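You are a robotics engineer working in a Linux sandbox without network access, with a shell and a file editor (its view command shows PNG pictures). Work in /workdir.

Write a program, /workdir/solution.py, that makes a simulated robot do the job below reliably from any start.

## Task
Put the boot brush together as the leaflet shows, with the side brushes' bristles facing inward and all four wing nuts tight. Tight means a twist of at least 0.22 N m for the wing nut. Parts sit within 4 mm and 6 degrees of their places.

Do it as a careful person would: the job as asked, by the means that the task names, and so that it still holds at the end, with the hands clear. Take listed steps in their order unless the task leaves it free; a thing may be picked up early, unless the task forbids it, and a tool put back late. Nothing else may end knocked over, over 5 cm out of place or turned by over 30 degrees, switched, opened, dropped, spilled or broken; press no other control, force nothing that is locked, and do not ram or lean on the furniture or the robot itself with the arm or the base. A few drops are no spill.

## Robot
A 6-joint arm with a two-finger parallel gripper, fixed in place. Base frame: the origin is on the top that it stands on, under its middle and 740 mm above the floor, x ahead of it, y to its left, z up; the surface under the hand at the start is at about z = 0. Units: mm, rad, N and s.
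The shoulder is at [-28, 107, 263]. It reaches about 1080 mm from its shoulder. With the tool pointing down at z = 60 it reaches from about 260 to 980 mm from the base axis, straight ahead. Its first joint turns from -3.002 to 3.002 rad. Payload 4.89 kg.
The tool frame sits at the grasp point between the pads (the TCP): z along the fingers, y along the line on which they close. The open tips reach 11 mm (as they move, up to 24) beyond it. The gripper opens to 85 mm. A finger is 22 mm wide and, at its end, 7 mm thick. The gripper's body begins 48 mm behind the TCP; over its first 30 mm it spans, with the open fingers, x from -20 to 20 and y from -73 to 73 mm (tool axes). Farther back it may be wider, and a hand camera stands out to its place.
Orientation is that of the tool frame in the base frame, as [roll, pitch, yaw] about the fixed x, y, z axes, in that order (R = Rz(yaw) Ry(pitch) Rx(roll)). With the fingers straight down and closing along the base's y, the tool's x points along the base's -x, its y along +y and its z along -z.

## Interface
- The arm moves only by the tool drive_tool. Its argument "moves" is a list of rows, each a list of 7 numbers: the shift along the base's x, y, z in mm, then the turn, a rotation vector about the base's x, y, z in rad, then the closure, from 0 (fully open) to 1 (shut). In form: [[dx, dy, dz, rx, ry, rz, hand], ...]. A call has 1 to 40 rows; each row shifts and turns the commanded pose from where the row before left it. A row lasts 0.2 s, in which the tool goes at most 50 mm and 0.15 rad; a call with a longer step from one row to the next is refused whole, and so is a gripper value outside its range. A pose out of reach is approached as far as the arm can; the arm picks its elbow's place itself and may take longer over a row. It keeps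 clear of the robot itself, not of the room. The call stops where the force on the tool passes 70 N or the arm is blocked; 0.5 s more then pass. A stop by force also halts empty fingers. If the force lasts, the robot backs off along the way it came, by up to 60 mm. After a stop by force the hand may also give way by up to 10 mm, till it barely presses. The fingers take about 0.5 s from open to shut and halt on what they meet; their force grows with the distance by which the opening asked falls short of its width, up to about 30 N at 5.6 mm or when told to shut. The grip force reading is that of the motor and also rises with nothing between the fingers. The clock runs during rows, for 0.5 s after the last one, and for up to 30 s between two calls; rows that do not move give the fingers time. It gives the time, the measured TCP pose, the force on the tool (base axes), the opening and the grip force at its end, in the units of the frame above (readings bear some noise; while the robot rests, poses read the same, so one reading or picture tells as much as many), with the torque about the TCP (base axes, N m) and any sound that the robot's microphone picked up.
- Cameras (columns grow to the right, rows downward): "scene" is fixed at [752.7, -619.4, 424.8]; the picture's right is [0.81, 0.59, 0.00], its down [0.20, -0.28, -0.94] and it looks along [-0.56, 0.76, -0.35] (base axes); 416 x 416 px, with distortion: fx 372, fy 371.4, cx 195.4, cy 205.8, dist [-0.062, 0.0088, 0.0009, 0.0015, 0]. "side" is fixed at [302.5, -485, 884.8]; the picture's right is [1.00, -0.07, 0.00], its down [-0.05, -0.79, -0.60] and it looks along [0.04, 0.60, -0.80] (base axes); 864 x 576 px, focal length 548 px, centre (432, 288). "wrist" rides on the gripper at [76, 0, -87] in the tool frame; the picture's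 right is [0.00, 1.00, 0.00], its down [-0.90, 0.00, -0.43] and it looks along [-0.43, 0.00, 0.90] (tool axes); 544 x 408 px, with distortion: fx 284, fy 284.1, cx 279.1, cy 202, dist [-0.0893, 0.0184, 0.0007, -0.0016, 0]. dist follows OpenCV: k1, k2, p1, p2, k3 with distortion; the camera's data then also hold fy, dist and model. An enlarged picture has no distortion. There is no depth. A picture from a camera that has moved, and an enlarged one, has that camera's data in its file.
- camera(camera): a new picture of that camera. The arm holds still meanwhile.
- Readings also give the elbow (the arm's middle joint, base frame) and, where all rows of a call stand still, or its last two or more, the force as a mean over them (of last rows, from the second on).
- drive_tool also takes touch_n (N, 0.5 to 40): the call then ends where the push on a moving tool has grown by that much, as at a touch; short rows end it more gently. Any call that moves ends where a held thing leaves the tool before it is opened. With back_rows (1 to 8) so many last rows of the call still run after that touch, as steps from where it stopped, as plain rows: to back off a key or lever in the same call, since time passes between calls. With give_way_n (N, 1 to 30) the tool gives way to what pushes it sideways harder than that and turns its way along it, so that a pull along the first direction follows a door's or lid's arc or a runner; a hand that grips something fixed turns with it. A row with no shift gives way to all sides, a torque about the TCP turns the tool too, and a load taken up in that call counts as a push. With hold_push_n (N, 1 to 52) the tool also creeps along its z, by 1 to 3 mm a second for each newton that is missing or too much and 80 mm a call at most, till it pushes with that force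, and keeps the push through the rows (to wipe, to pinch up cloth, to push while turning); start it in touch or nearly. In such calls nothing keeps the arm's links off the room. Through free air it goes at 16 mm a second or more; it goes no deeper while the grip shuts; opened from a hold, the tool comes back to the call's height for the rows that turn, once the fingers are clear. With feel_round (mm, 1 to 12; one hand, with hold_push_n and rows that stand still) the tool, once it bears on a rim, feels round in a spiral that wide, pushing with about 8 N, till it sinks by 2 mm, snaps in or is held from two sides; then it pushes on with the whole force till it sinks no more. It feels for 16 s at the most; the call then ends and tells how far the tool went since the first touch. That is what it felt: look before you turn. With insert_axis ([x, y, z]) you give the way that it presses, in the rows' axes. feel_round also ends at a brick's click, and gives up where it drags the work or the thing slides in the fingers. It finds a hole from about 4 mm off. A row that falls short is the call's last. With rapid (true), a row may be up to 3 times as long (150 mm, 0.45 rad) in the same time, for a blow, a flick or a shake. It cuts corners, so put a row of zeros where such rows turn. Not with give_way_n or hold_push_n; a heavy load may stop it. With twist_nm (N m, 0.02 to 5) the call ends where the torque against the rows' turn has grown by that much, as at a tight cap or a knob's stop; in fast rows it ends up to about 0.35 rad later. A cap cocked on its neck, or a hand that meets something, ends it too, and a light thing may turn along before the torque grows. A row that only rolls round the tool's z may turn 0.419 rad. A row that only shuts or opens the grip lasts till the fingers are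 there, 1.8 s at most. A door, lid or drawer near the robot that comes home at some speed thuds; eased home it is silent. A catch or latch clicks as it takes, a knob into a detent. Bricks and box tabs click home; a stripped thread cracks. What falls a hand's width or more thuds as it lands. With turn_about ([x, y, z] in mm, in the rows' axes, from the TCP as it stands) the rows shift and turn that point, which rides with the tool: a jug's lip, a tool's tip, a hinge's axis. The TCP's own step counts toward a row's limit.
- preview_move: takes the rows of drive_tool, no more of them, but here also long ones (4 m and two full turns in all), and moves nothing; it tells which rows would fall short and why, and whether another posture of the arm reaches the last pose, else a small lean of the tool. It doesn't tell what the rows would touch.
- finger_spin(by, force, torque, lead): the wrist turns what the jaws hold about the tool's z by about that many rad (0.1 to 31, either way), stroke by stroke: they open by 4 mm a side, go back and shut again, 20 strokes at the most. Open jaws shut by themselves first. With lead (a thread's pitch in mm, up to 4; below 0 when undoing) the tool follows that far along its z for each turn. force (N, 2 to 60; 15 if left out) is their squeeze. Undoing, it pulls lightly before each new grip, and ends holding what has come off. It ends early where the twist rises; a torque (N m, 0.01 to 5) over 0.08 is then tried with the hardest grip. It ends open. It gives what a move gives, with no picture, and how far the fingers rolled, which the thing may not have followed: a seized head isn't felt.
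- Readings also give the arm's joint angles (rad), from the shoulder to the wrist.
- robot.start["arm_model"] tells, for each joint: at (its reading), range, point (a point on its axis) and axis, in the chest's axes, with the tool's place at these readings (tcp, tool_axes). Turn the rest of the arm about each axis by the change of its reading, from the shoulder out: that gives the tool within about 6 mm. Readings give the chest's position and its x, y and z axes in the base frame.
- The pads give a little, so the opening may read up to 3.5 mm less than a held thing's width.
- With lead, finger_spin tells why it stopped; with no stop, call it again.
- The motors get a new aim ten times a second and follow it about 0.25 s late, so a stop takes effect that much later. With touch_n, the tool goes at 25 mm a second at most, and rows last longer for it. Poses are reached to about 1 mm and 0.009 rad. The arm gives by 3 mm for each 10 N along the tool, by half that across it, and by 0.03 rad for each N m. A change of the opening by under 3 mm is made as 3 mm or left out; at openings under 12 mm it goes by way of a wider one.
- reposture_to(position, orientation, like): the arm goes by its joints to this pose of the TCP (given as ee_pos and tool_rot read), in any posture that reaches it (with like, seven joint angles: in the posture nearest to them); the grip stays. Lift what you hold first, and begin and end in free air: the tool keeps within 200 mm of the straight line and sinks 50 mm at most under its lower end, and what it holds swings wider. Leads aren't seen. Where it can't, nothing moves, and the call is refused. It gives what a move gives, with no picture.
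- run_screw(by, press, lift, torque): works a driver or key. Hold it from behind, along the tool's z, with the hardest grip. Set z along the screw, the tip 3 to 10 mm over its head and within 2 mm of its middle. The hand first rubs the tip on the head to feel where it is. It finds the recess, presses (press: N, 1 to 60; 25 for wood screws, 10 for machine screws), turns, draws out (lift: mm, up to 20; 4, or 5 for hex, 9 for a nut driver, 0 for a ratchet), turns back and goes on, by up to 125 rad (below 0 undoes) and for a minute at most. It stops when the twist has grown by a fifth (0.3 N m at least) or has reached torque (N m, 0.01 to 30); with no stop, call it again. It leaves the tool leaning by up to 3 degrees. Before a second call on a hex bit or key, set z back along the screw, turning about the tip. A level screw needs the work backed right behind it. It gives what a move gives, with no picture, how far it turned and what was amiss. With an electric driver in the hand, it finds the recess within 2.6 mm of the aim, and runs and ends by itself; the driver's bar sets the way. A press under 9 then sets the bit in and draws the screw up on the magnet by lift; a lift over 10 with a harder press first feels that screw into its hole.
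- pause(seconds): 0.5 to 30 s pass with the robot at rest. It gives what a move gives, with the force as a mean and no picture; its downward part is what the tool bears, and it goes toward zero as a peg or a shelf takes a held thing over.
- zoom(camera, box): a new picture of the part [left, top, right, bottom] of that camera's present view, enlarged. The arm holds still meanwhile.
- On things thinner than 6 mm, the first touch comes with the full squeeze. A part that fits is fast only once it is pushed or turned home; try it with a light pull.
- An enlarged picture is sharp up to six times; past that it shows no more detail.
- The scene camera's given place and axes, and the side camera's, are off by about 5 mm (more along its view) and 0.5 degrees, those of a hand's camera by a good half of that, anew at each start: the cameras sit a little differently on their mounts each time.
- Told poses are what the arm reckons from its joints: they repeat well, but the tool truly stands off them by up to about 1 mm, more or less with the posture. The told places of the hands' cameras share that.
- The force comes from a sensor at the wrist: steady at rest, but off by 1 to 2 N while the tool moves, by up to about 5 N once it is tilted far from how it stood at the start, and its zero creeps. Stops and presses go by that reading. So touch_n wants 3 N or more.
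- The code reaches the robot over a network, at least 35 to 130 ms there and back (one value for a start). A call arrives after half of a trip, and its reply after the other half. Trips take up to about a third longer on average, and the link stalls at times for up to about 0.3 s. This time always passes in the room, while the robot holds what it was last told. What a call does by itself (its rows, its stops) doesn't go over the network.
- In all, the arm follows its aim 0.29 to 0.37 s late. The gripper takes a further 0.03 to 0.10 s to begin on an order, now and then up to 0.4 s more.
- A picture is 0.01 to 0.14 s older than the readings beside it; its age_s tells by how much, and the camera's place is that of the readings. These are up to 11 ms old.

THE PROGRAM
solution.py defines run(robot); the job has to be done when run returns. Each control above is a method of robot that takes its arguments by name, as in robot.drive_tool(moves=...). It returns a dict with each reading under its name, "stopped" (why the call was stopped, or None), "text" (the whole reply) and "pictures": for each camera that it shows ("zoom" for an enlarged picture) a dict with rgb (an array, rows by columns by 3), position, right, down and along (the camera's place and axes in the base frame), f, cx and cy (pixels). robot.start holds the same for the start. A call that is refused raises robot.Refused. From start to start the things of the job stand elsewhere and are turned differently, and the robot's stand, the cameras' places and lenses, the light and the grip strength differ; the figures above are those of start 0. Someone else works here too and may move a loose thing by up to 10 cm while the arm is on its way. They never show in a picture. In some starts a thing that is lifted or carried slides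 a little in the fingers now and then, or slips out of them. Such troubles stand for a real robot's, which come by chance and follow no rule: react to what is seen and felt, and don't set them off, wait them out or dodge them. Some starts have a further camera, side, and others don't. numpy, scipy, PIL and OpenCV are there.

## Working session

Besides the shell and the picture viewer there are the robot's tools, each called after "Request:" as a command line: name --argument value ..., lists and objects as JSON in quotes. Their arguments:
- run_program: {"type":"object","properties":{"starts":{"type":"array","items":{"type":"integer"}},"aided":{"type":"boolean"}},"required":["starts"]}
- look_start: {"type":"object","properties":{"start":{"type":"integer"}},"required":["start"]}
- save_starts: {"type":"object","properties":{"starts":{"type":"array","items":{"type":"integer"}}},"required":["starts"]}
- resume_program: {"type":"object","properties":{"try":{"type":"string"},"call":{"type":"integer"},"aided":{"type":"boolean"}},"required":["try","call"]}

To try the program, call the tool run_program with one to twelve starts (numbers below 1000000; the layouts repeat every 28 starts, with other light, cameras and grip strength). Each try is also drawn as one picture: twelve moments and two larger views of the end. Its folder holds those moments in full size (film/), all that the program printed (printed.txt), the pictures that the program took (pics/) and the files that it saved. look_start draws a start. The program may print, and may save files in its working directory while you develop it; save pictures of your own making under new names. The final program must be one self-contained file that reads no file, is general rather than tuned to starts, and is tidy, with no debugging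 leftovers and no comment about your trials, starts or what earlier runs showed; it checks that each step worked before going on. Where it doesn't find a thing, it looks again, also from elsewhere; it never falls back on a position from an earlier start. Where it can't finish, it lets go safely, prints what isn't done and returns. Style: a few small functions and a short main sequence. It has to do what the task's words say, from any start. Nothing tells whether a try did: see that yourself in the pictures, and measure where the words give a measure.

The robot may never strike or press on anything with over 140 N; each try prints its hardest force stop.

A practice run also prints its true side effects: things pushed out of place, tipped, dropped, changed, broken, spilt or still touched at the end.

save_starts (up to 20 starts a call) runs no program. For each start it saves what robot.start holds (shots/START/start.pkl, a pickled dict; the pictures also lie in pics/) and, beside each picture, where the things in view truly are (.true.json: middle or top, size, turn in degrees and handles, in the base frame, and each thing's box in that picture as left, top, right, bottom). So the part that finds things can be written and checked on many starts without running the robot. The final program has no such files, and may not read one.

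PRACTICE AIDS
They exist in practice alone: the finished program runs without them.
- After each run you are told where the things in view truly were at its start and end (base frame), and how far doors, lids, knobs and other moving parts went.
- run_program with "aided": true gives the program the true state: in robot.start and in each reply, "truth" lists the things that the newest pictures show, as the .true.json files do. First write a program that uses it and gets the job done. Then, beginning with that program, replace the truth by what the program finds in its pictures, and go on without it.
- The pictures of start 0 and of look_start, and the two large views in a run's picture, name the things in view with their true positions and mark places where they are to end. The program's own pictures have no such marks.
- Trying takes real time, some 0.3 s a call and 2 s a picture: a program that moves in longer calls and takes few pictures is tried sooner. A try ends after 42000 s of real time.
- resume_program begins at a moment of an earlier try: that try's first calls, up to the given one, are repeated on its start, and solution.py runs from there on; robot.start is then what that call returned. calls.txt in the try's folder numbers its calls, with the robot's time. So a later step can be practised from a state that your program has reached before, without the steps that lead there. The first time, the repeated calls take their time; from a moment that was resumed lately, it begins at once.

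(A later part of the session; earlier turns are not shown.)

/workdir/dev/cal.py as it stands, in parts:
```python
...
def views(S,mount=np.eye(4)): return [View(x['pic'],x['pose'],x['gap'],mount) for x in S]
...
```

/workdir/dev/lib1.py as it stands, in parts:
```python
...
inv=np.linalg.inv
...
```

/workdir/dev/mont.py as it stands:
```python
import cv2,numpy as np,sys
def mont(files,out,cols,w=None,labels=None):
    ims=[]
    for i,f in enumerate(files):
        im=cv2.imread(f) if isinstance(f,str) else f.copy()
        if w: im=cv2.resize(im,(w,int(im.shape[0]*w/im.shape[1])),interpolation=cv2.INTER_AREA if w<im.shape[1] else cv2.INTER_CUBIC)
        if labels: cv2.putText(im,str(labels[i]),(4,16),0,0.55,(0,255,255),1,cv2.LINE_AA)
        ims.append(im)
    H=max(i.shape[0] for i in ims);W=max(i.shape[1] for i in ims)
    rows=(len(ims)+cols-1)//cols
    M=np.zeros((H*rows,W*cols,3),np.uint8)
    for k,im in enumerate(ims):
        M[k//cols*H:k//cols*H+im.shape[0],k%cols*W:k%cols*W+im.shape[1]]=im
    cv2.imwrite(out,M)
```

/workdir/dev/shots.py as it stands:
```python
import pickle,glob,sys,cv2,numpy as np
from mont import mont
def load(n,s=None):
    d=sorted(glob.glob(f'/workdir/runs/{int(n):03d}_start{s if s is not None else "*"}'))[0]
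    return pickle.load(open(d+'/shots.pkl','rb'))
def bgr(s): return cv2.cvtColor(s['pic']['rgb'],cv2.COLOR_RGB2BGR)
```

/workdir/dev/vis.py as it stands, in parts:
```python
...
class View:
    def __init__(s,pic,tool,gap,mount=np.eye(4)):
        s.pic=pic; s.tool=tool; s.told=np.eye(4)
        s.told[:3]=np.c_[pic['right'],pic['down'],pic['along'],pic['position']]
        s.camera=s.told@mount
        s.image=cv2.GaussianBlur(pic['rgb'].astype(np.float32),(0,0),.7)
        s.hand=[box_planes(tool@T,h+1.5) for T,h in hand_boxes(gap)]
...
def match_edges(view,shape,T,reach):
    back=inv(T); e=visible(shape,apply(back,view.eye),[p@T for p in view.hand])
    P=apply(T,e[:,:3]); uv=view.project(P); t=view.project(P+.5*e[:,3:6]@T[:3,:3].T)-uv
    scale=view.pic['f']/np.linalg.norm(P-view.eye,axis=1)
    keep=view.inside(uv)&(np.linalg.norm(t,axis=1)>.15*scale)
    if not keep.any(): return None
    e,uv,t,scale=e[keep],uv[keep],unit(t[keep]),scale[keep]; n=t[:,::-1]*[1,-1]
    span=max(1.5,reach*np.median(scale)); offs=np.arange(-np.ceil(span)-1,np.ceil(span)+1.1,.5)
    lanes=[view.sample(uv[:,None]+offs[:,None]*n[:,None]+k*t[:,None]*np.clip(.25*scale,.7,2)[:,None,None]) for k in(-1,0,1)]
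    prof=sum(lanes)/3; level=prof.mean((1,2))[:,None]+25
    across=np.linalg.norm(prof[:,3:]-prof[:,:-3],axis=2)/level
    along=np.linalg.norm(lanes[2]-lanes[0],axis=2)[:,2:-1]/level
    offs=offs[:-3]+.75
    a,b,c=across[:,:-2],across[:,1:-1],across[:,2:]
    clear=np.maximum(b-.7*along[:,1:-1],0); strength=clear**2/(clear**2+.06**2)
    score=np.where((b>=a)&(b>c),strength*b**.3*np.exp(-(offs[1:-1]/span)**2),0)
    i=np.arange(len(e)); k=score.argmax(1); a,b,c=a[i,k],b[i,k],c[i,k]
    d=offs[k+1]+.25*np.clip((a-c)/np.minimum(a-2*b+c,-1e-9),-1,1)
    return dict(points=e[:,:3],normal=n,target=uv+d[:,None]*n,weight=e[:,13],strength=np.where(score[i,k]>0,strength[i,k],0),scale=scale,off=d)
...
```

```bash
cd /workdir; cat dev/e4.py; cat shots/0/pics/*wrist*.true.json | head -80; ls shots/0 shots/0/pics
```

```text
def run(robot):
    a=Arm(robot); T0=robot.start['truth']
    so=[t for t in T0 if t['name']=='sole brush'][0]
    P=frame(*so['centre'][:2],0,np.radians(so['yaw']))@frame(0,148,0)
    def go(T,tag=''):
        ok=a.swing(T)
        if not ok: print('short',tag,T[:3,3].round(),a.last['text'].split('\n')[-4][:150])
        return ok
    a.to(frame(z=380-a.aim[2,3])@a.aim)
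    go(frame(400,80,460,0,.3)@DOWN); a.shot('over')
    for x,y in ((-270,-130),(-270,50),(0,50),(0,-130),(270,-130),(270,50)):
        go(P@frame(x,y+80,300,PI/2,.2)@DOWN,'survey'); a.shot('survey')
    for h,x,y,z in ((0,40,0,260),(PI/2,0,30,240),(PI,-40,0,260)):
        go(P@frame(x,y,z,h)@DOWN,'cal'); pic=a.shot('cal')
    a.flip(frame(380,0,215,PI/2)@DOWN) if go(frame(380,0,260,PI/2)@DOWN) else 0
    for h,x,y,z in ((0,0,15,200),(-PI/2,0,-10,200),(PI,0,15,200)):
        T=P@frame(x,y,z,h)@DOWN
        if abs(joints(T,-1)[6])>3: continue
        go(T,'cal2'); pic=a.shot('cal2')
        for sx,sy in ((105,-33),(105,63),(-105,-33),(-105,63)):
            u,v=project(pic,apply(P,[sx,sy,126]))[0]
            if 10<u<534 and 10<v<240: a.shot('stud',box_at(pic,apply(P,[sx,sy,126]),5))
    for sx,sy in ((105,-33),(-105,63)):
        go(P@frame(sx,sy-50,175,-PI/2)@DOWN,'studtop'); pic=a.shot('studtop'); a.shot('stud',box_at(pic,apply(P,[sx,sy,126]),5))
    for t in sorted(T0,key=lambda t:np.arctan2(t['centre'][1],t['centre'][0]-60)):
        c=np.array(t['centre']); az=np.arctan2(c[1],c[0]-60)
        if t['name']=='wing nut':
            for k,d in enumerate((-.7,.7)):
                T=frame(*c[:2],150,az+PI+d)@frame(20)@DOWN
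                if k==0: go(frame(z=30)@T,'nut')
                go(T,'nut'); pic=a.shot('nutw'); a.shot('nut',box_at(pic,c,5))
            a.to(frame(z=30)@a.aim)
        elif 'plate' not in t['name'] and 'leaf' not in t['name'] and 'shirt' not in t['name']:
            h=np.radians(t['yaw'])+(PI/2 if t['size'][1]>t['size'][0] else 0)
            if np.cos(h-az)>0: h+=PI
            for d in (-45,45):
                go(frame(*c[:2],175,h)@frame(30,d)@DOWN,t['name']); a.shot(t['name'])
    a.save()
{"time_s": 0.0, "things": [{"name": "mud scraper bar", "centre": [456.0, -25.0, 29.0], "size": [150.0, 16.0, 40.0], "yaw": -45.0, "tilt": 0, "foot_top_z": [9.0, 49.0]}, {"name": "sole brush", "centre": [224.0, 125.0, 28.0], "size": [234.0, 36.0, 38.0], "yaw": -45.0, "tilt": 0, "foot_top_z": [9.0, 47.0]}, {"name": "sole brush", "centre": [41.0, 288.0, 28.0], "size": [234.0, 36.0, 38.0], "yaw": -45.0, "tilt": 0, "foot_top_z": [9.0, 47.0]}, {"name": "sole brush", "centre": [387.0, -139.0, 26.0], "size": [234.0, 36.0, 38.0], "yaw": -90.0, "tilt": 4, "foot_top_z": [0.0, 52.0]}, {"name": "spacer rail", "centre": [216.0, 385.0, 24.0], "size": [28.0, 136.0, 30.0], "yaw": -45.0, "tilt": 0, "foot_top_z": [9.0, 39.0], "box": [218, -19, 245, -4]}, {"name": "side brush", "centre": [159.0, 442.0, 32.0], "size": [54.0, 136.0, 45.0], "yaw": -45.0, "tilt": 0, "foot_top_z": [9.0, 54.0]}, {"name": "top bar", "centre": [160.0, 529.0, 15.0], "size": [28.0, 136.0, 12.0], "yaw": -47.0, "tilt": 0, "foot_top_z": [9.0, 21.0]}, {"name": "spacer rail", "centre": [484.0, 117.0, 24.0], "size": [28.0, 136.0, 30.0], "yaw": -45.0, "tilt": 0, "foot_top_z": [9.0, 39.0], "box": [-8, 136, 79, 220]}, {"name": "side brush", "centre": [541.0, 60.0, 32.0], "size": [54.0, 136.0, 45.0], "yaw": 135.0, "tilt": 0, "foot_top_z":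 [9.0, 54.0], "box": [-8, 183, 55, 263]}, {"name": "top bar", "centre": [610.0, -28.0, 15.0], "size": [28.0, 136.0, 12.0], "yaw": -44.0, "tilt": 0, "foot_top_z": [9.0, 21.0], "box": [-7, 245, 23, 276]}, {"name": "wing nut", "centre": [14.0, 417.0, 19.0], "size": [42.0, 17.0, 21.0], "yaw": 45.0, "tilt": 0, "foot_top_z": [9.0, 30.0]}, {"name": "wing nut", "centre": [53.0, 378.0, 19.0], "size": [42.0, 17.0, 21.0], "yaw": 45.0, "tilt": 0, "foot_top_z": [9.0, 30.0]}, {"name": "wing nut", "centre": [92.0, 339.0, 19.0], "size": [42.0, 17.0, 21.0], "yaw": 45.0, "tilt": 0, "foot_top_z": [9.0, 30.0]}, {"name": "wing nut", "centre": [131.0, 300.0, 19.0], "size": [42.0, 17.0, 21.0], "yaw": 45.0, "tilt": 0, "foot_top_z": [9.0, 30.0]}, {"name": "boot brush leaflet", "centre": [509.0, 380.0, 133.0], "size": [420.0, 193.0, 265.0], "yaw": -44.0, "tilt": 0, "foot_top_z": [0.0, 265.0], "box": [78, 20, 469, 417]}, {"name": "boot brush plate", "centre": [329.0, 230.0, 67.0], "size": [270.0, 174.0, 117.0], "yaw": -45.0, "tilt": 0, "foot_top_z": [9.0, 126.0], "box": [-8, -18, 201, 185]}]}shots/0:
pics
start.pkl

shots/0/pics:
000_scene.json
000_scene.png
000_scene.true.json
000_side.json
000_side.png
000_side.true.json
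000_wrist.json
000_wrist.png
000_wrist.true.json
```

```bash
cd /workdir; ls start0/pics; ls runs/007_start1 | head -30; python3 - <<'E'
import sys; sys.path.insert(0,'dev')
from shots import *
S=load(7,1)
print([(i,x['tag']) for i,x in enumerate(S)])
mont([bgr(x) for x in S[:9]],'dev/m.png',3)
E
```

```text
000_scene.json
000_scene.png
000_side.json
000_side.png
000_wrist.json
000_wrist.png
calls.txt
film
film.png
pics
printed.txt
shots.pkl
solution.py
[(0, 'over'), (1, 'survey'), (2, 'survey'), (3, 'survey'), (4, 'survey'), (5, 'survey'), (6, 'survey'), (7, 'cal'), (8, 'cal'), (9, 'cal'), (10, 'cal2'), (11, 'cal2'), (12, 'stud'), (13, 'stud'), (14, 'stud'), (15, 'stud'), (16, 'cal2'), (17, 'studtop'), (18, 'stud'), (19, 'studtop'), (20, 'stud'), (21, 'sole brush'), (22, 'sole brush'), (23, 'mud scraper bar'), (24, 'mud scraper bar'), (25, 'top bar'), (26, 'top bar'), (27, 'side brush'), (28, 'side brush'), (29, 'spacer rail'), (30, 'spacer rail'), (31, 'sole brush'), (32, 'sole brush'), (33, 'spacer rail'), (34, 'spacer rail'), (35, 'nutw'), (36, 'nut'), (37, 'nutw'), (38, 'nut'), (39, 'side brush'), (40, 'side brush'), (41, 'nutw'), (42, 'nut'), (43, 'nutw'), (44, 'nut'), (45, 'top bar'), (46, 'top bar'), (47, 'nutw'), (48, 'nut'), (49, 'nutw'), (50, 'nut'), (51, 'sole brush'), (52, 'sole brush'), (53, 'nutw'), (54, 'nut'), (55, 'nutw'), (56, 'nut')]
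```

View /workdir/dev/m.png

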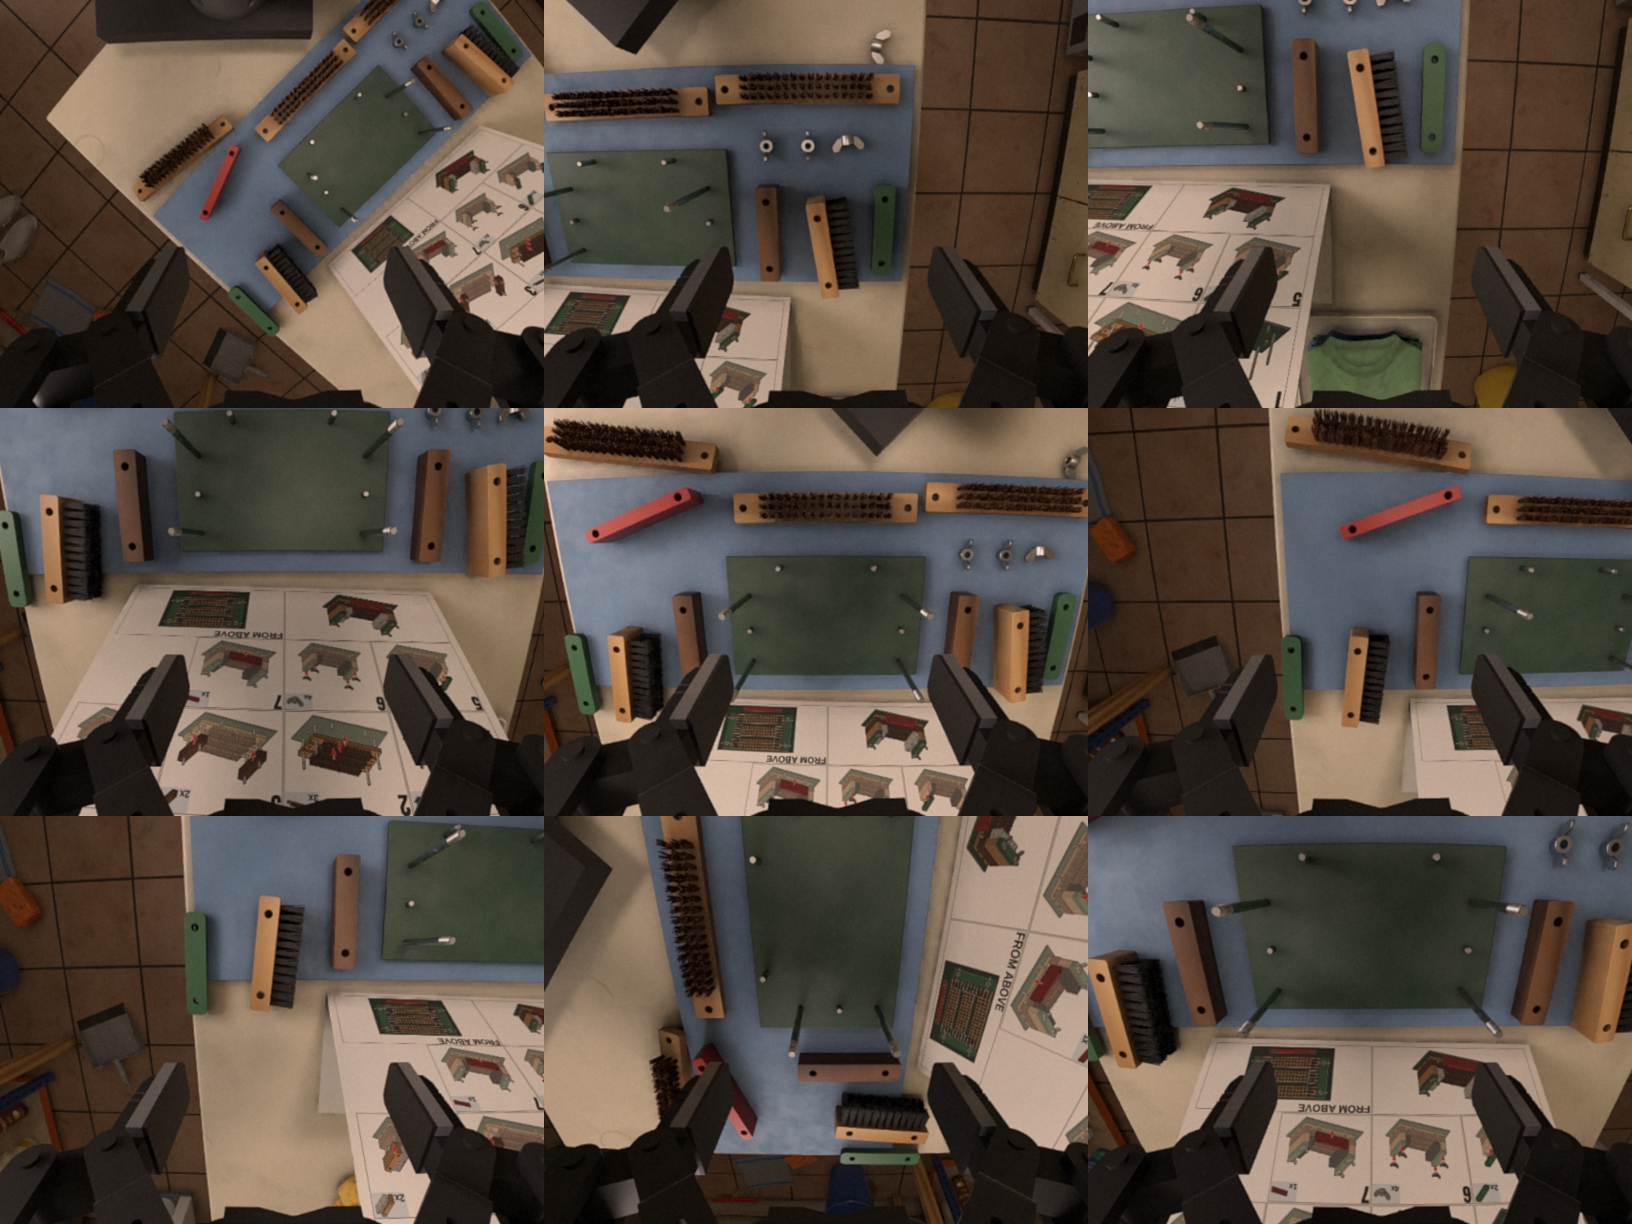

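View /workdir/start0/pics/000_side.png

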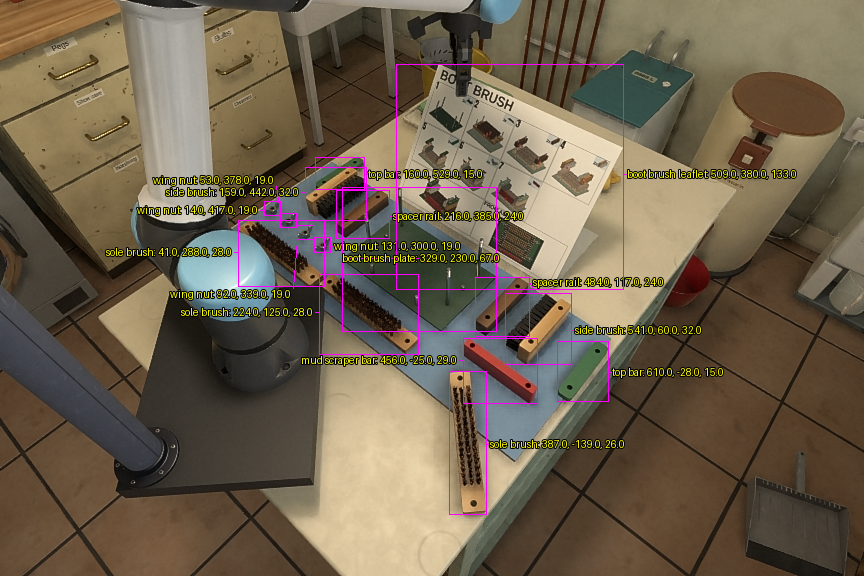

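```bash
mkdir -p /workdir/src && cd /workdir/src && cat > s1_geometry.py <<'E'
"""Assembles the boot brush.

The hand camera finds every part by matching a model of its edges. Poses are 4 x 4 matrices in the base
frame; lengths are in mm, angles in rad. The plate's frame has x along its long side, y away from the
scraper pins and z = 0 at its underside.
"""
from itertools import product
from types import SimpleNamespace

import cv2
import numpy as np
from numpy import pi
from numpy.linalg import inv, norm
from scipy.spatial.transform import Rotation


# ---------------------------------------------------------------- geometry

def frame(x=0.0, y=0.0, z=0.0, yaw=0.0, pitch=0.0, roll=0.0):
    pose = np.eye(4)
    pose[:3, :3] = Rotation.from_euler("xyz", [roll, pitch, yaw]).as_matrix()
    pose[:3, 3] = x, y, z
    return pose


def nudge(change):
    """The pose for a shift and a rotation vector."""
    pose = frame(*change[:3])
    pose[:3, :3] = Rotation.from_rotvec(change[3:]).as_matrix()
    return pose


def apply(pose, points):
    return np.asarray(points, float) @ pose[:3, :3].T + pose[:3, 3]


def unit(vectors):
    return vectors / np.maximum(norm(vectors, axis=-1, keepdims=True), 1e-9)


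def step_between(start, end):
    """Shift and rotation vector, in base axes, that lead from one pose to another."""
    turn = Rotation.from_matrix(end[:3, :3] @ start[:3, :3].T).as_rotvec()
    return np.r_[end[:3, 3] - start[:3, 3], turn]


def stepped(pose, step):
    moved = nudge(step) @ pose
    moved[:3, 3] = pose[:3, 3] + step[:3]
    return moved


def raised(pose, by):
    return frame(z=by) @ pose


def distance(first, second):
    return norm(first[:3, 3] - second[:3, 3])


def tilt(pose):
    return np.arccos(np.clip(pose[2, 2], -1, 1))


def box(x, y, z):
    """A box between these bounds, as the matrix that maps the cube from -1 to 1 onto it."""
    bounds = np.array([x, y, z], float)
    return frame(*bounds.mean(1)) @ np.diag([*np.ptp(bounds, axis=1) / 2, 1])


def corners(boxes):
    return (boxes @ np.array(list(product((-1, 1), (-1, 1), (-1, 1), (1,)))).T)[:, :3].swapaxes(1, 2).reshape(-1, 3)


def faces(block):
    planes = np.c_[np.vstack([np.eye(3), -np.eye(3)]), -np.ones(6)] @ inv(block)
    return planes / norm(planes[:, :3], axis=1, keepdims=True)


def clearance(first, second):
    """For each of the first boxes, its least gap to the second ones along a separating axis."""
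    a, b = np.broadcast_arrays(first[:, None, :3].swapaxes(2, 3), second[None, :, :3].swapaxes(2, 3))
    crossed = np.cross(unit(a[:, :, :3, None]), unit(b[:, :, None, :3])).reshape(*a.shape[:2], 9, 3)
    axes = unit(np.concatenate([a[:, :, :3], b[:, :, :3], crossed + 1e-6], 2))
    spans = np.abs(axes @ np.concatenate([a[:, :, :3], b[:, :, :3], b[:, :, 3:] - a[:, :, 3:]], 2).swapaxes(2, 3))
    return (spans[..., 6] - spans[..., :6].sum(-1)).max(2).min(1)
E
cat > s2_models.py <<'E'
from s1_geometry import *
# ---------------------------------------------------------------- models of the parts and the hand

BOARD_TOP = 9.0
PLATE_TOP = 7.0
STUD_TOP = 117.0
STUDS = list(product((-105, 105), (-33, 63)))
PINS = [(x, y, STUD_TOP) for x, y in STUDS] + [(-105, 15, 19), (105, 15, 19), (-60, -72.5, 33), (60, -72.5, 33)]
DOWN = frame(pitch=pi)


def circle(radius, x=0.0, y=0.0, sides=24):
    angles = np.arange(sides) * 2 * pi / sides
    return np.c_[x + radius * np.cos(angles), y + radius * np.sin(angles)]


def rectangle(length, width):
    return np.array([[1, 1], [-1, 1], [-1, -1], [1, -1]]) * [length / 2, width / 2]


class Shape:
    """A rigid thing: sampled edges to match, convex solids that hide edges, and boxes to keep clear of.

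    A row of `edges` holds a point, the tangent, the normals of the two faces, whether the edge shows
    only as an outline, and its weight.
    """

    def __init__(self, name, boxes, **facts):
        self.name, self.boxes = name, np.array(boxes)
        self.edges, self.solids = np.zeros((0, 14)), []
        vars(self).update(facts)

    def add_prism(self, polygon, low, high, weights, pose=np.eye(4), spacing=4.0, solid=True):
        """The weights are those of the top rim, the bottom rim and the upright outlines."""
        following = np.roll(polygon, -1, 0)
        normals = np.c_[unit(following - polygon)[:, ::-1] * [1, -1], np.zeros(len(polygon))] * solid
        up, rows = np.array([0, 0, 1]), []
        for a, b, normal, previous in zip(polygon, following, normals, np.roll(normals, 1, 0)):
            lines = [((*a, high), (*b, high), up, normal, 0), ((*a, low), (*b, low), -up, normal, 0),
                     ((*a, low), (*a, high), previous, normal, 1)]
            for (start, end, first, second, outline), weight in zip(lines, weights):
                start, end = apply(pose, [start, end])
                count = max(1, round(norm(end - start) / spacing)) if weight else 0
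                rows += [[*start + (end - start) * (k + 0.5) / count, *unit(end - start),
                          *pose[:3, :3] @ first, *pose[:3, :3] @ second, outline, weight] for k in range(count)]
        self.edges = np.vstack([self.edges, *rows])
        if solid:
            sides = np.c_[normals, -(normals[:, :2] * polygon).sum(1)]
            self.solids.append(np.vstack([sides, [0, 0, 1, -high], [0, 0, -1, low]]) @ inv(pose))
        return self


def make_bar(name, size, hole, bristles=(), **facts):
    """A bar along x with two upright holes; its frame lies on its underside, midway between them."""
    length, width, height = size
    body = box((-length / 2, length / 2), (-width / 2, width / 2), (0, height))
    bar = Shape(name, [body, *bristles], height=height, hole=hole, rests=[np.eye(4)], **facts)
    bar.add_prism(rectangle(length - 0.3, width - 0.3), 0.3, height - 0.2, (1, 0.3, 0.5))
    for x in (-hole, hole):
        bar.add_prism(circle(4.9, x, sides=16), 0, height, (1.5, 1.5, 0), solid=False)
    bar.solids += [faces(block) for block in bristles]
    return bar


def make_nut():
    nut = Shape("wing nut", [box((-8.3, 8.3), (-8.3, 8.3), (0, 12.5)), box((-20.3, 20.3), (-1.8, 1.8), (4.5, 20.5))],
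                height=12.5, count=4, rests=[np.eye(4), frame(z=8.3, roll=pi / 2)])
    nut.add_prism(circle(8.3, sides=36), 0.3, 12.2, (1, 1, 1), spacing=1.5)
    nut.add_prism(circle(4.4), 0, 12.5, (1, 1, 0), solid=False)
    wing = np.array([(8.3, 3), (13.7, 4.5), (20.3, 13), (20, 19.5), (17.65, 20.5), (13.7, 20.2), (8.3, 12.85)])
    for yaw in (0, pi):
        nut.add_prism(wing, -1.75, 1.75, (1, 1, 1), frame(yaw=yaw, roll=pi / 2), spacing=1.5)
    return nut


def make_plate():
    posts = [box((x - 4, x + 4), (y - 4, y + 4), (0, top)) for x, y, top in PINS]
    plate = Shape("plate", [box((-135, 135), (-87, 87), (0, PLATE_TOP)), *posts], height=PLATE_TOP, rests=[np.eye(4)])
    plate.add_prism(rectangle(270, 174), 0, 6.3, (1, 0, 0), spacing=6)
    for x, y, top in PINS:
        plate.add_prism(circle(3, x, y, 20), top - 1, top, (1, 0, 0))
        plate.add_prism(circle(3.9, x, y, 48), 6.6, top - 2, (0, 0, 1), spacing=6)
    return plate


PLATE = make_plate()
SOLE = make_bar("sole brush", (234, 36, 15.5), 105, [box((-86, 86), (-15, 15), (15.5, 38))], count=3)
RAIL = make_bar("spacer rail", (136, 28, 30), 48, count=2)
SIDE = make_bar("side brush", (136, 24, 45), 48, [box((-62, 62), (12, 42), (4, 41))], count=2)
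TOP = make_bar("top bar", (136, 28, 12), 48, count=2)
SCRAPER = make_bar("mud scraper bar", (150, 16, 40), 60, count=1)
NUT = make_nut()
KINDS = (SOLE, RAIL, SIDE, TOP, SCRAPER, NUT)


def fingertip(gap):
    """How far the fingertips reach beyond the TCP at this opening."""
    return np.sqrt(57.5 ** 2 - (gap / 2 - 5.5) ** 2) - 33.3


def hand_boxes(gap):
    """The hand in the tool frame: the two pads first, then their links, the body and the camera."""
    pad, tip = gap / 2, fingertip(gap)
    finger = [box((-11, 11), (pad, pad + 7), (tip - 38, tip)), box((-8, 8), (pad + 7, pad + 13.5), (tip - 39, tip - 15)),
              box((-18, 18), (pad + 1, pad + 31), (tip - 66, tip - 34)), box((-20, 20), (0, 63 + pad / 4), (-86, -46))]
    fingers = [frame(yaw=yaw) @ block for block in finger for yaw in (0, pi)]
    return np.array([*fingers, box((-38, 38), (-42, 42), (-170, -76)), box((38, 100), (-20, 20), (-125, -78))])
E
cat > s3_vision.py <<'E'
from s2_models import *
# ---------------------------------------------------------------- vision

class View:
    """A picture of the hand camera. `mount` corrects the camera's told pose."""

    def __init__(self, picture, tool, gap, mount):
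        self.picture = picture
        self.told = np.eye(4)
        self.told[:3] = np.c_[picture["right"], picture["down"], picture["along"], picture["position"]]
        self.camera = self.told @ mount
        self.image = cv2.GaussianBlur(picture["rgb"].astype(np.float32), (0, 0), 0.7)
        self.hand = [faces(tool @ block) - [0, 0, 0, 2] for block in hand_boxes(gap)[:-1]]

    @property
    def eye(self):
        return self.camera[:3, 3]

    def project(self, points):
        lens, local = self.picture, apply(inv(self.camera), points)
        x, y = (np.clip(local[..., k] / np.maximum(local[..., 2], 1), -1.5, 1.5) for k in (0, 1))
        k1, k2, p1, p2, _ = lens.get("dist", np.zeros(5))
        r2 = x * x + y * y
        gain = 1 + k1 * r2 + k2 * r2 * r2
        x, y = x * gain + 2 * p1 * x * y + p2 * (r2 + 2 * x * x), y * gain + p1 * (r2 + 2 * y * y) + 2 * p2 * x * y
        return np.stack([lens["cx"] + lens["f"] * x, lens["cy"] + lens.get("fy", lens["f"]) * y], -1) - 0.5

    def shows(self, points, solids=()):
        pixels = self.project(points)
        inside = ((pixels > 3) & (pixels < np.array(self.image.shape[1::-1]) - 4)).all(-1)
        inside[inside] = ~hidden(points[inside], self.eye, [*self.hand, *solids])
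        return inside

    def sample(self, pixels):
        return cv2.remap(self.image, pixels.astype(np.float32), None, cv2.INTER_LINEAR, borderMode=cv2.BORDER_REPLICATE)


def hidden(points, eye, solids):
    covered = np.zeros(len(points), bool)
    for planes in solids:
        outside = points @ planes[:, :3].T + planes[:, 3] + 0.3
        rate = (eye - points) @ planes[:, :3].T + 1e-9
        enters, leaves = np.where(rate < 0, -outside / rate, 0), np.where(rate > 0, -outside / rate, 1)
        covered |= np.maximum(enters.max(1), 0) < np.minimum(leaves.min(1), 1)
    return covered


def solids_of(parts):
    return [planes @ inv(part.pose) for part in parts for planes in part.shape.solids]


def facing_edges(shape, eye):
    edges = shape.edges
    first, second = (((eye - edges[:, :3]) * edges[:, k:k + 3]).sum(1) > 0 for k in (6, 9))
    edges = edges[np.where(edges[:, 12] > 0, first != second, first | second)]
    return edges[~hidden(edges[:, :3], eye, shape.solids)]


def match_edges(view, shape, pose, reach, solids):
    """Pairs each visible model edge point with the clearest picture edge within `reach` mm across it."""
    edges = facing_edges(shape, apply(inv(pose), view.eye))
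    points = apply(pose, edges[:, :3])
    pixels = view.project(points)
    along = view.project(points + 0.5 * edges[:, 3:6] @ pose[:3, :3].T) - pixels
    scale = view.picture["f"] / norm(points - view.eye, axis=1)
    keep = view.shows(points, solids) & (norm(along, axis=1) > 0.15 * scale)
    if not keep.any():
        return None
    edges, pixels, along, scale = edges[keep], pixels[keep], unit(along[keep]), scale[keep]
    across = along[:, ::-1] * [1, -1]
    span = max(1.5, reach * np.median(scale))
    offsets = np.arange(-np.ceil(span) - 1, np.ceil(span) + 1.1, 0.5)
    aside = (along * np.clip(scale / 4, 0.7, 2)[:, None])[:, None]
    lanes = [view.sample(pixels[:, None] + offsets[:, None] * across[:, None] + k * aside) for k in (-1, 0, 1)]
    profile = sum(lanes) / 3
    level = profile.mean((1, 2))[:, None] + 25
    slope = norm(profile[:, 3:] - profile[:, :-3], axis=2) / level
    clutter = norm(lanes[2] - lanes[0], axis=2)[:, 3:-2] / level
    before, peak, after, offsets = slope[:, :-2], slope[:, 1:-1], slope[:, 2:], offsets[1:-4] + 0.75
    clear = np.maximum(peak - 0.7 * clutter, 0)
    strength = clear ** 2 / (clear ** 2 + 0.06 ** 2) * (peak >= before) * (peak > after)
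    best = np.arange(len(edges)), (strength * peak ** 0.3 * np.exp(-(offsets / span) ** 2)).argmax(1)
    between = np.clip((before - after) / np.minimum(before - 2 * peak + after, -1e-9), -1, 1)[best] / 4
    return SimpleNamespace(view=view, points=edges[:, :3], across=across, scale=scale, weight=edges[:, 13],
                           target=pixels + (offsets[best[1]] + between)[:, None] * across, strength=strength[best])


def fit(views, shape, guess, spread, reach=4.0, others=(), mount=None):
    """Moves the shape onto the edges in the views; given a mount, corrects that as well.

    `spread` tells how far each of the six pose values, in the shape's axes, may be off.
    Returns the pose, the share of edges that were found, and the mount.
    """
    spread = np.array(spread if mount is None else [*spread, 3, 3, 3, 0.006, 0.006, 0.006], float)
    change, solids = np.zeros(len(spread)), solids_of(others)

    def posed(change):
        for view in views if mount is not None else ():
            view.camera = view.told @ mount @ nudge(change[6:])
        return guess @ nudge(change[:6])

    def misfit(change):
        pose = posed(change)
        return np.concatenate([((m.view.project(apply(pose, m.points)) - m.target) * m.across).sum(1) / m.scale
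                               for m in matches])

    for reach in np.geomspace(reach, 0.5, 4 + int(2 * np.log(reach))):
        matches = [m for view in views if (m := match_edges(view, shape, posed(change), reach, solids))]
        if sum(len(m.points) for m in matches) < 12:
            return SimpleNamespace(pose=guess, quality=0.0, mount=mount)
        weight, strength, scale = (np.concatenate([vars(m)[key] for m in matches]) for key in ("weight", "strength", "scale"))
        noise, error = np.hypot(0.12, 0.4 / scale), misfit(change)
        slopes = np.stack([(misfit(change + probe) - error) / 1e-4 for probe in np.eye(len(spread)) * 1e-4], 1)
        step = np.zeros(len(spread))
        for _ in range(6):
            trust = weight * strength / (1 + ((error + slopes @ step) / np.maximum(reach / 2, 2 * noise)) ** 2) ** 2
            pull = slopes.T * trust / (4 * noise) ** 2
            step = np.linalg.solve(pull @ slopes + np.diag(spread ** -2), -pull @ error - change / spread ** 2)
        change = change + step
    quality = np.average(strength * np.exp(-((error + slopes @ step) / (3 * noise)) ** 2), weights=weight)
    return SimpleNamespace(pose=posed(change), quality=quality, mount=None if mount is None else mount @ nudge(change[6:]))


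def edge_map(views, grid):
    """Edge directions on a level grid of points, as doubled angles in complex numbers, averaged over the views."""
    total, weights = 0, 0
    for view in views:
        coarse = grid[::3, ::3]
        shown = view.shows(coarse.reshape(-1, 3)).reshape(coarse.shape[:2]).astype(np.float32)
        weight = cv2.resize(cv2.erode(shown, None), grid.shape[1::-1]) * unit(view.eye - grid)[..., 2] ** 4
        down, right = np.gradient(np.log(view.sample(view.project(grid)) + 25), axis=(0, 1))
        doubled = ((right + 1j * down) ** 2).sum(2)
        total, weights = total + weight * doubled / (abs(doubled) + 0.05 ** 2), weights + weight
    return total / (weights + 0.1)


def candidates(views, shape, area, size, count):
    """The poses, best first, at which the shape's upper edges match within an area of this size."""
    cell, found = (1.5 if shape is NUT else 2.0), []
    x, y = np.meshgrid(*(np.arange(-length / 2, length / 2, cell) for length in size))
    for rest in shape.rests:
        edges = facing_edges(shape, apply(inv(rest), [0, 0, 1e5]))
        points, tangents = apply(rest, edges[:, :3]), edges[:, 3:6] @ rest[:3, :3].T
        level = np.median(points[:, 2])
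        keep = (abs(points[:, 2] - level) < 9) & (abs(tangents[:, 2]) < 0.8)
        field = edge_map(views, apply(area, np.stack([x, y, np.full_like(x, level - 2)], -1)))
        field = cv2.GaussianBlur(np.dstack([field.real, field.imag]).astype(np.float32), (0, 0), 0.7)
        spots, normals = (v[keep, 0] + 1j * v[keep, 1] for v in (points / cell, 1j * unit(tangents[:, :2])))
        half = int(abs(spots).max()) + 2
        field = np.pad(field, ((half, half), (half, half), (0, 0)))
        yaws, scores = np.arange(0, pi, min(0.15, 1.5 / half)), []
        for yaw in [*yaws, *(yaws + pi) * (tilt(rest) > 0)][:len(yaws) * (1 + (tilt(rest) > 0))]:
            turned, template = spots * np.exp(1j * yaw) + half * (1 + 1j), np.zeros((2 * half + 1,) * 2, complex)
            np.add.at(template, (turned.imag.round().astype(int), turned.real.round().astype(int)),
                      (normals * np.exp(1j * yaw)) ** 2 / len(spots))
            scores.append(cv2.matchTemplate(field, np.dstack([template.real, template.imag]).astype(np.float32), cv2.TM_CCORR))
        best, which = np.max(scores, 0), np.argmax(scores, 0)
        for row, column in np.argwhere((best == cv2.dilate(best, np.ones((9, 9)))) & (best > 0.1)):
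            yaw = np.r_[yaws, yaws + pi][which[row, column]]
            found.append((best[row, column], area @ frame(x[row, column], y[row, column], 0, yaw) @ rest))
    return sorted(found, key=lambda item: -item[0])[:count]
E
cd /workdir/dev && cat > t1.py <<'E'
import sys; sys.path.insert(0,'/workdir/src')
from s3_vision import *
from shots import *; import time
M=pickle.load(open('mounts.pkl','rb'))
def truths(S):
    out={}
    for x in S:
        for t in x['truth'] or []: out[(t['name'],tuple(np.round(np.array(t['centre'])/5)))]=t
    return list(out.values())
for s in map(int,sys.argv[1:]):
    S=load(7,s); P,m=M[s]; T=truths(S)
    V=[View(x['pic'],x['pose'],x['gap'],m) for x in S if x['tag']=='survey']
    for k in KINDS:
        t0=time.time(); C=candidates(V,k,P@frame(0,-75),(960,450),k.count+4); t1=time.time(); out=[]
        for sc,pose in C:
            f=fit(V,k,pose,(10,10,6,.15,.1,.2),5)
            c=apply(f.pose,corners(k.boxes).min(0)/2+corners(k.boxes).max(0)/2)
            d=min(norm(c-t['centre']) for t in T if t['name']==k.name)
            out.append('%s%.2f/%.2f/z%.0f'%('*' if d<8 else '+' if d<35 else '',sc,f.quality,corners(f.pose@k.boxes)[:,2].min()))
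        print(s,k.name[:6],'%.1f %.1f'%(t1-t0,time.time()-t1),*out)
E
python3 t1.py 1 6 16 19 24
```

```text
Traceback (most recent call last):
  File "/workdir/dev/t1.py", line 11, in <module>
    S=load(7,s); P,m=M[s]; T=truths(S)
                 ^^^
ValueError: too many values to unpack (expected 2)
```

```bash
cd /workdir/dev && ls ../src && python3 -c "
import pickle
M=pickle.load(open('mounts.pkl','rb'))
for k,v in M.items(): print(k,type(v),getattr(v,'shape',None) or len(v))
print(M[1])
"
```

```text
s1_geometry.py
s2_models.py
s3_vision.py
1 <class 'numpy.ndarray'> (4, 4)
6 <class 'numpy.ndarray'> (4, 4)
16 <class 'numpy.ndarray'> (4, 4)
19 <class 'numpy.ndarray'> (4, 4)
24 <class 'numpy.ndarray'> (4, 4)
[[ 9.99988715e-01 -3.45111489e-03 -3.26485700e-03 -3.94902857e+00]
 [ 3.44774979e-03  9.99993520e-01 -1.03576955e-03  9.59950802e-02]
 [ 3.26841040e-03  1.02450145e-03  9.99994134e-01  7.90741420e-02]
 [ 0.00000000e+00  0.00000000e+00  0.00000000e+00  1.00000000e+00]]
```

```bash
cd /workdir/dev && sed -i 's/P,m=M\[s\]; T=truths(S)/m=M[s]; T=truths(S); P=[frame(*t["centre"][:2],9,np.radians(t["yaw"])) for t in T if "plate" in t["name"]][0]/' t1.py && python3 t1.py 1 6 16 19 24
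```

```text
1 sole b 1.2 0.3 *0.76/0.72/z5 *0.73/0.77/z5 +0.55/0.55/z3 +0.53/0.54/z5 +0.52/0.58/z5 0.50/0.37/z10 0.50/0.36/z10
1 spacer 0.8 0.3 *0.73/0.85/z7 *0.72/0.86/z8 +0.47/0.51/z8 +0.47/0.50/z7 0.44/0.32/z4 0.44/0.53/z11
1 side b 0.8 0.3 *0.72/0.86/z8 *0.70/0.85/z8 0.46/0.43/z8 0.46/0.40/z11 0.46/0.43/z4 0.45/0.38/z9
1 top ba 0.8 0.3 *0.60/0.76/z8 *0.55/0.78/z8 0.48/0.49/z2 0.47/0.39/z-0 0.45/0.37/z-1 0.44/0.44/z2
1 mud sc 1.1 0.2 *0.75/0.90/z8 0.43/0.56/z9 0.43/0.56/z9 0.42/0.30/z4 0.42/0.31/z6
1 wing n 2.0 0.4 *0.53/0.59/z8 *0.52/0.61/z7 *0.50/0.63/z10 *0.41/0.31/z5 *0.40/0.65/z-1 0.35/0.25/z9 0.34/0.26/z9 0.34/0.21/z7
6 sole b 1.1 0.3 *0.75/0.78/z7 *0.75/0.83/z6 +0.54/0.56/z13 +0.53/0.58/z6 +0.53/0.57/z4 +0.52/0.60/z5 0.48/0.27/z1
6 spacer 0.8 0.2 *0.74/0.92/z8 *0.74/0.87/z8 +0.48/0.54/z7 0.44/0.55/z9 0.44/0.58/z9 0.43/0.57/z4
6 side b 0.8 0.2 +0.76/0.90/z9 0.48/0.50/z5 0.47/0.50/z6 0.47/0.42/z5 0.47/0.49/z6 0.47/0.48/z7
6 top ba 0.8 0.3 *0.69/0.80/z8 *0.64/0.84/z9 0.49/0.46/z1 0.47/0.48/z7 0.45/0.43/z3 0.45/0.27/z9
6 mud sc 0.9 0.2 *0.71/0.86/z8 0.44/0.61/z9 0.44/0.35/z2 0.43/0.34/z2 0.43/0.61/z8
6 wing n 2.0 0.4 *0.51/0.76/z10 *0.50/0.69/z8 0.49/0.38/z10 *0.44/0.71/z11 *0.40/0.63/z10 0.37/0.35/z9 0.37/0.18/z7 0.37/0.20/z5
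16 sole b 1.2 0.3 *0.77/0.76/z7 *0.74/0.80/z5 *0.73/0.79/z5 +0.55/0.60/z6 +0.53/0.54/z11 +0.52/0.53/z7 0.51/0.39/z5
16 spacer 0.9 0.3 *0.75/0.85/z9 *0.74/0.87/z8 +0.48/0.49/z9 0.44/0.34/z11 0.43/0.41/z7 0.43/0.37/z2
16 side b 0.8 0.3 +0.76/0.88/z9 +0.74/0.85/z8 0.46/0.48/z8 0.45/0.45/z13 0.45/0.48/z2 0.44/0.41/z10
16 top ba 0.9 0.3 *0.65/0.80/z8 *0.63/0.79/z8 0.51/0.45/z5 0.47/0.47/z3 0.47/0.46/z3 0.46/0.47/z7
16 mud sc 1.0 0.2 0.45/0.37/z10 0.44/0.37/z10 0.44/0.64/z8 0.44/0.59/z6 0.43/0.63/z9
16 wing n 2.1 0.4 *0.54/0.59/z8 *0.53/0.59/z9 *0.45/0.64/z10 0.39/0.19/z8 0.38/0.20/z8 0.37/0.28/z10 0.34/0.27/z10 0.34/0.19/z8
19 sole b 1.1 0.3 *0.77/0.79/z6 *0.75/0.81/z6 *0.71/0.76/z7 +0.54/0.49/z4 +0.54/0.59/z5 +0.53/0.61/z6 +0.53/0.58/z2
19 spacer 0.8 0.3 *0.76/0.91/z8 *0.75/0.89/z8 0.46/0.54/z8 0.44/0.54/z7 0.43/0.58/z6 0.43/0.60/z8
19 side b 0.8 0.3 *0.78/0.94/z8 +0.77/0.90/z8 0.47/0.49/z8 0.46/0.48/z10 0.46/0.43/z8 0.42/0.46/z12
19 top ba 0.8 0.3 *0.62/0.83/z8 *0.52/0.77/z8 0.48/0.49/z3 0.46/0.48/z6 0.46/0.46/z2 0.44/0.46/z-4
19 mud sc 0.9 0.3 0.44/0.33/z3 0.44/0.32/z2 0.44/0.35/z2 0.43/0.33/z3 0.42/0.63/z7
19 wing n 2.1 0.4 *0.56/0.67/z8 *0.53/0.67/z8 *0.51/0.63/z7 *0.50/0.64/z8 0.37/0.19/z5 0.34/0.26/z10 0.34/0.26/z10 0.34/0.19/z8
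24 sole b 1.2 0.3 *0.75/0.76/z7 *0.71/0.80/z7 +0.51/0.51/z3 +0.51/0.54/z5 +0.50/0.49/z5 +0.50/0.49/z4 0.47/0.39/z7
24 spacer 0.8 0.3 *0.74/0.86/z9 *0.73/0.88/z9 0.42/0.39/z0 0.42/0.42/z4 0.42/0.49/z4 0.41/0.54/z8
24 side b 0.8 0.3 *0.74/0.91/z9 *0.71/0.90/z9 +0.49/0.54/z9 0.46/0.41/z4 0.45/0.38/z4 0.45/0.41/z6
24 top ba 0.8 0.3 *0.61/0.81/z9 0.48/0.47/z7 0.47/0.49/z4 *0.46/0.81/z8 0.46/0.49/z1 0.45/0.50/z6
24 mud sc 1.0 0.2 *0.76/0.88/z9 0.42/0.62/z7 0.42/0.63/z6 0.41/0.61/z5 0.41/0.43/z8
24 wing n 2.1 0.4 *0.54/0.66/z8 *0.47/0.69/z10 *0.45/0.75/z12 +0.43/0.54/z7 +0.33/0.36/z10 0.32/0.28/z6 0.32/0.25/z5 0.32/0.21/z8
```

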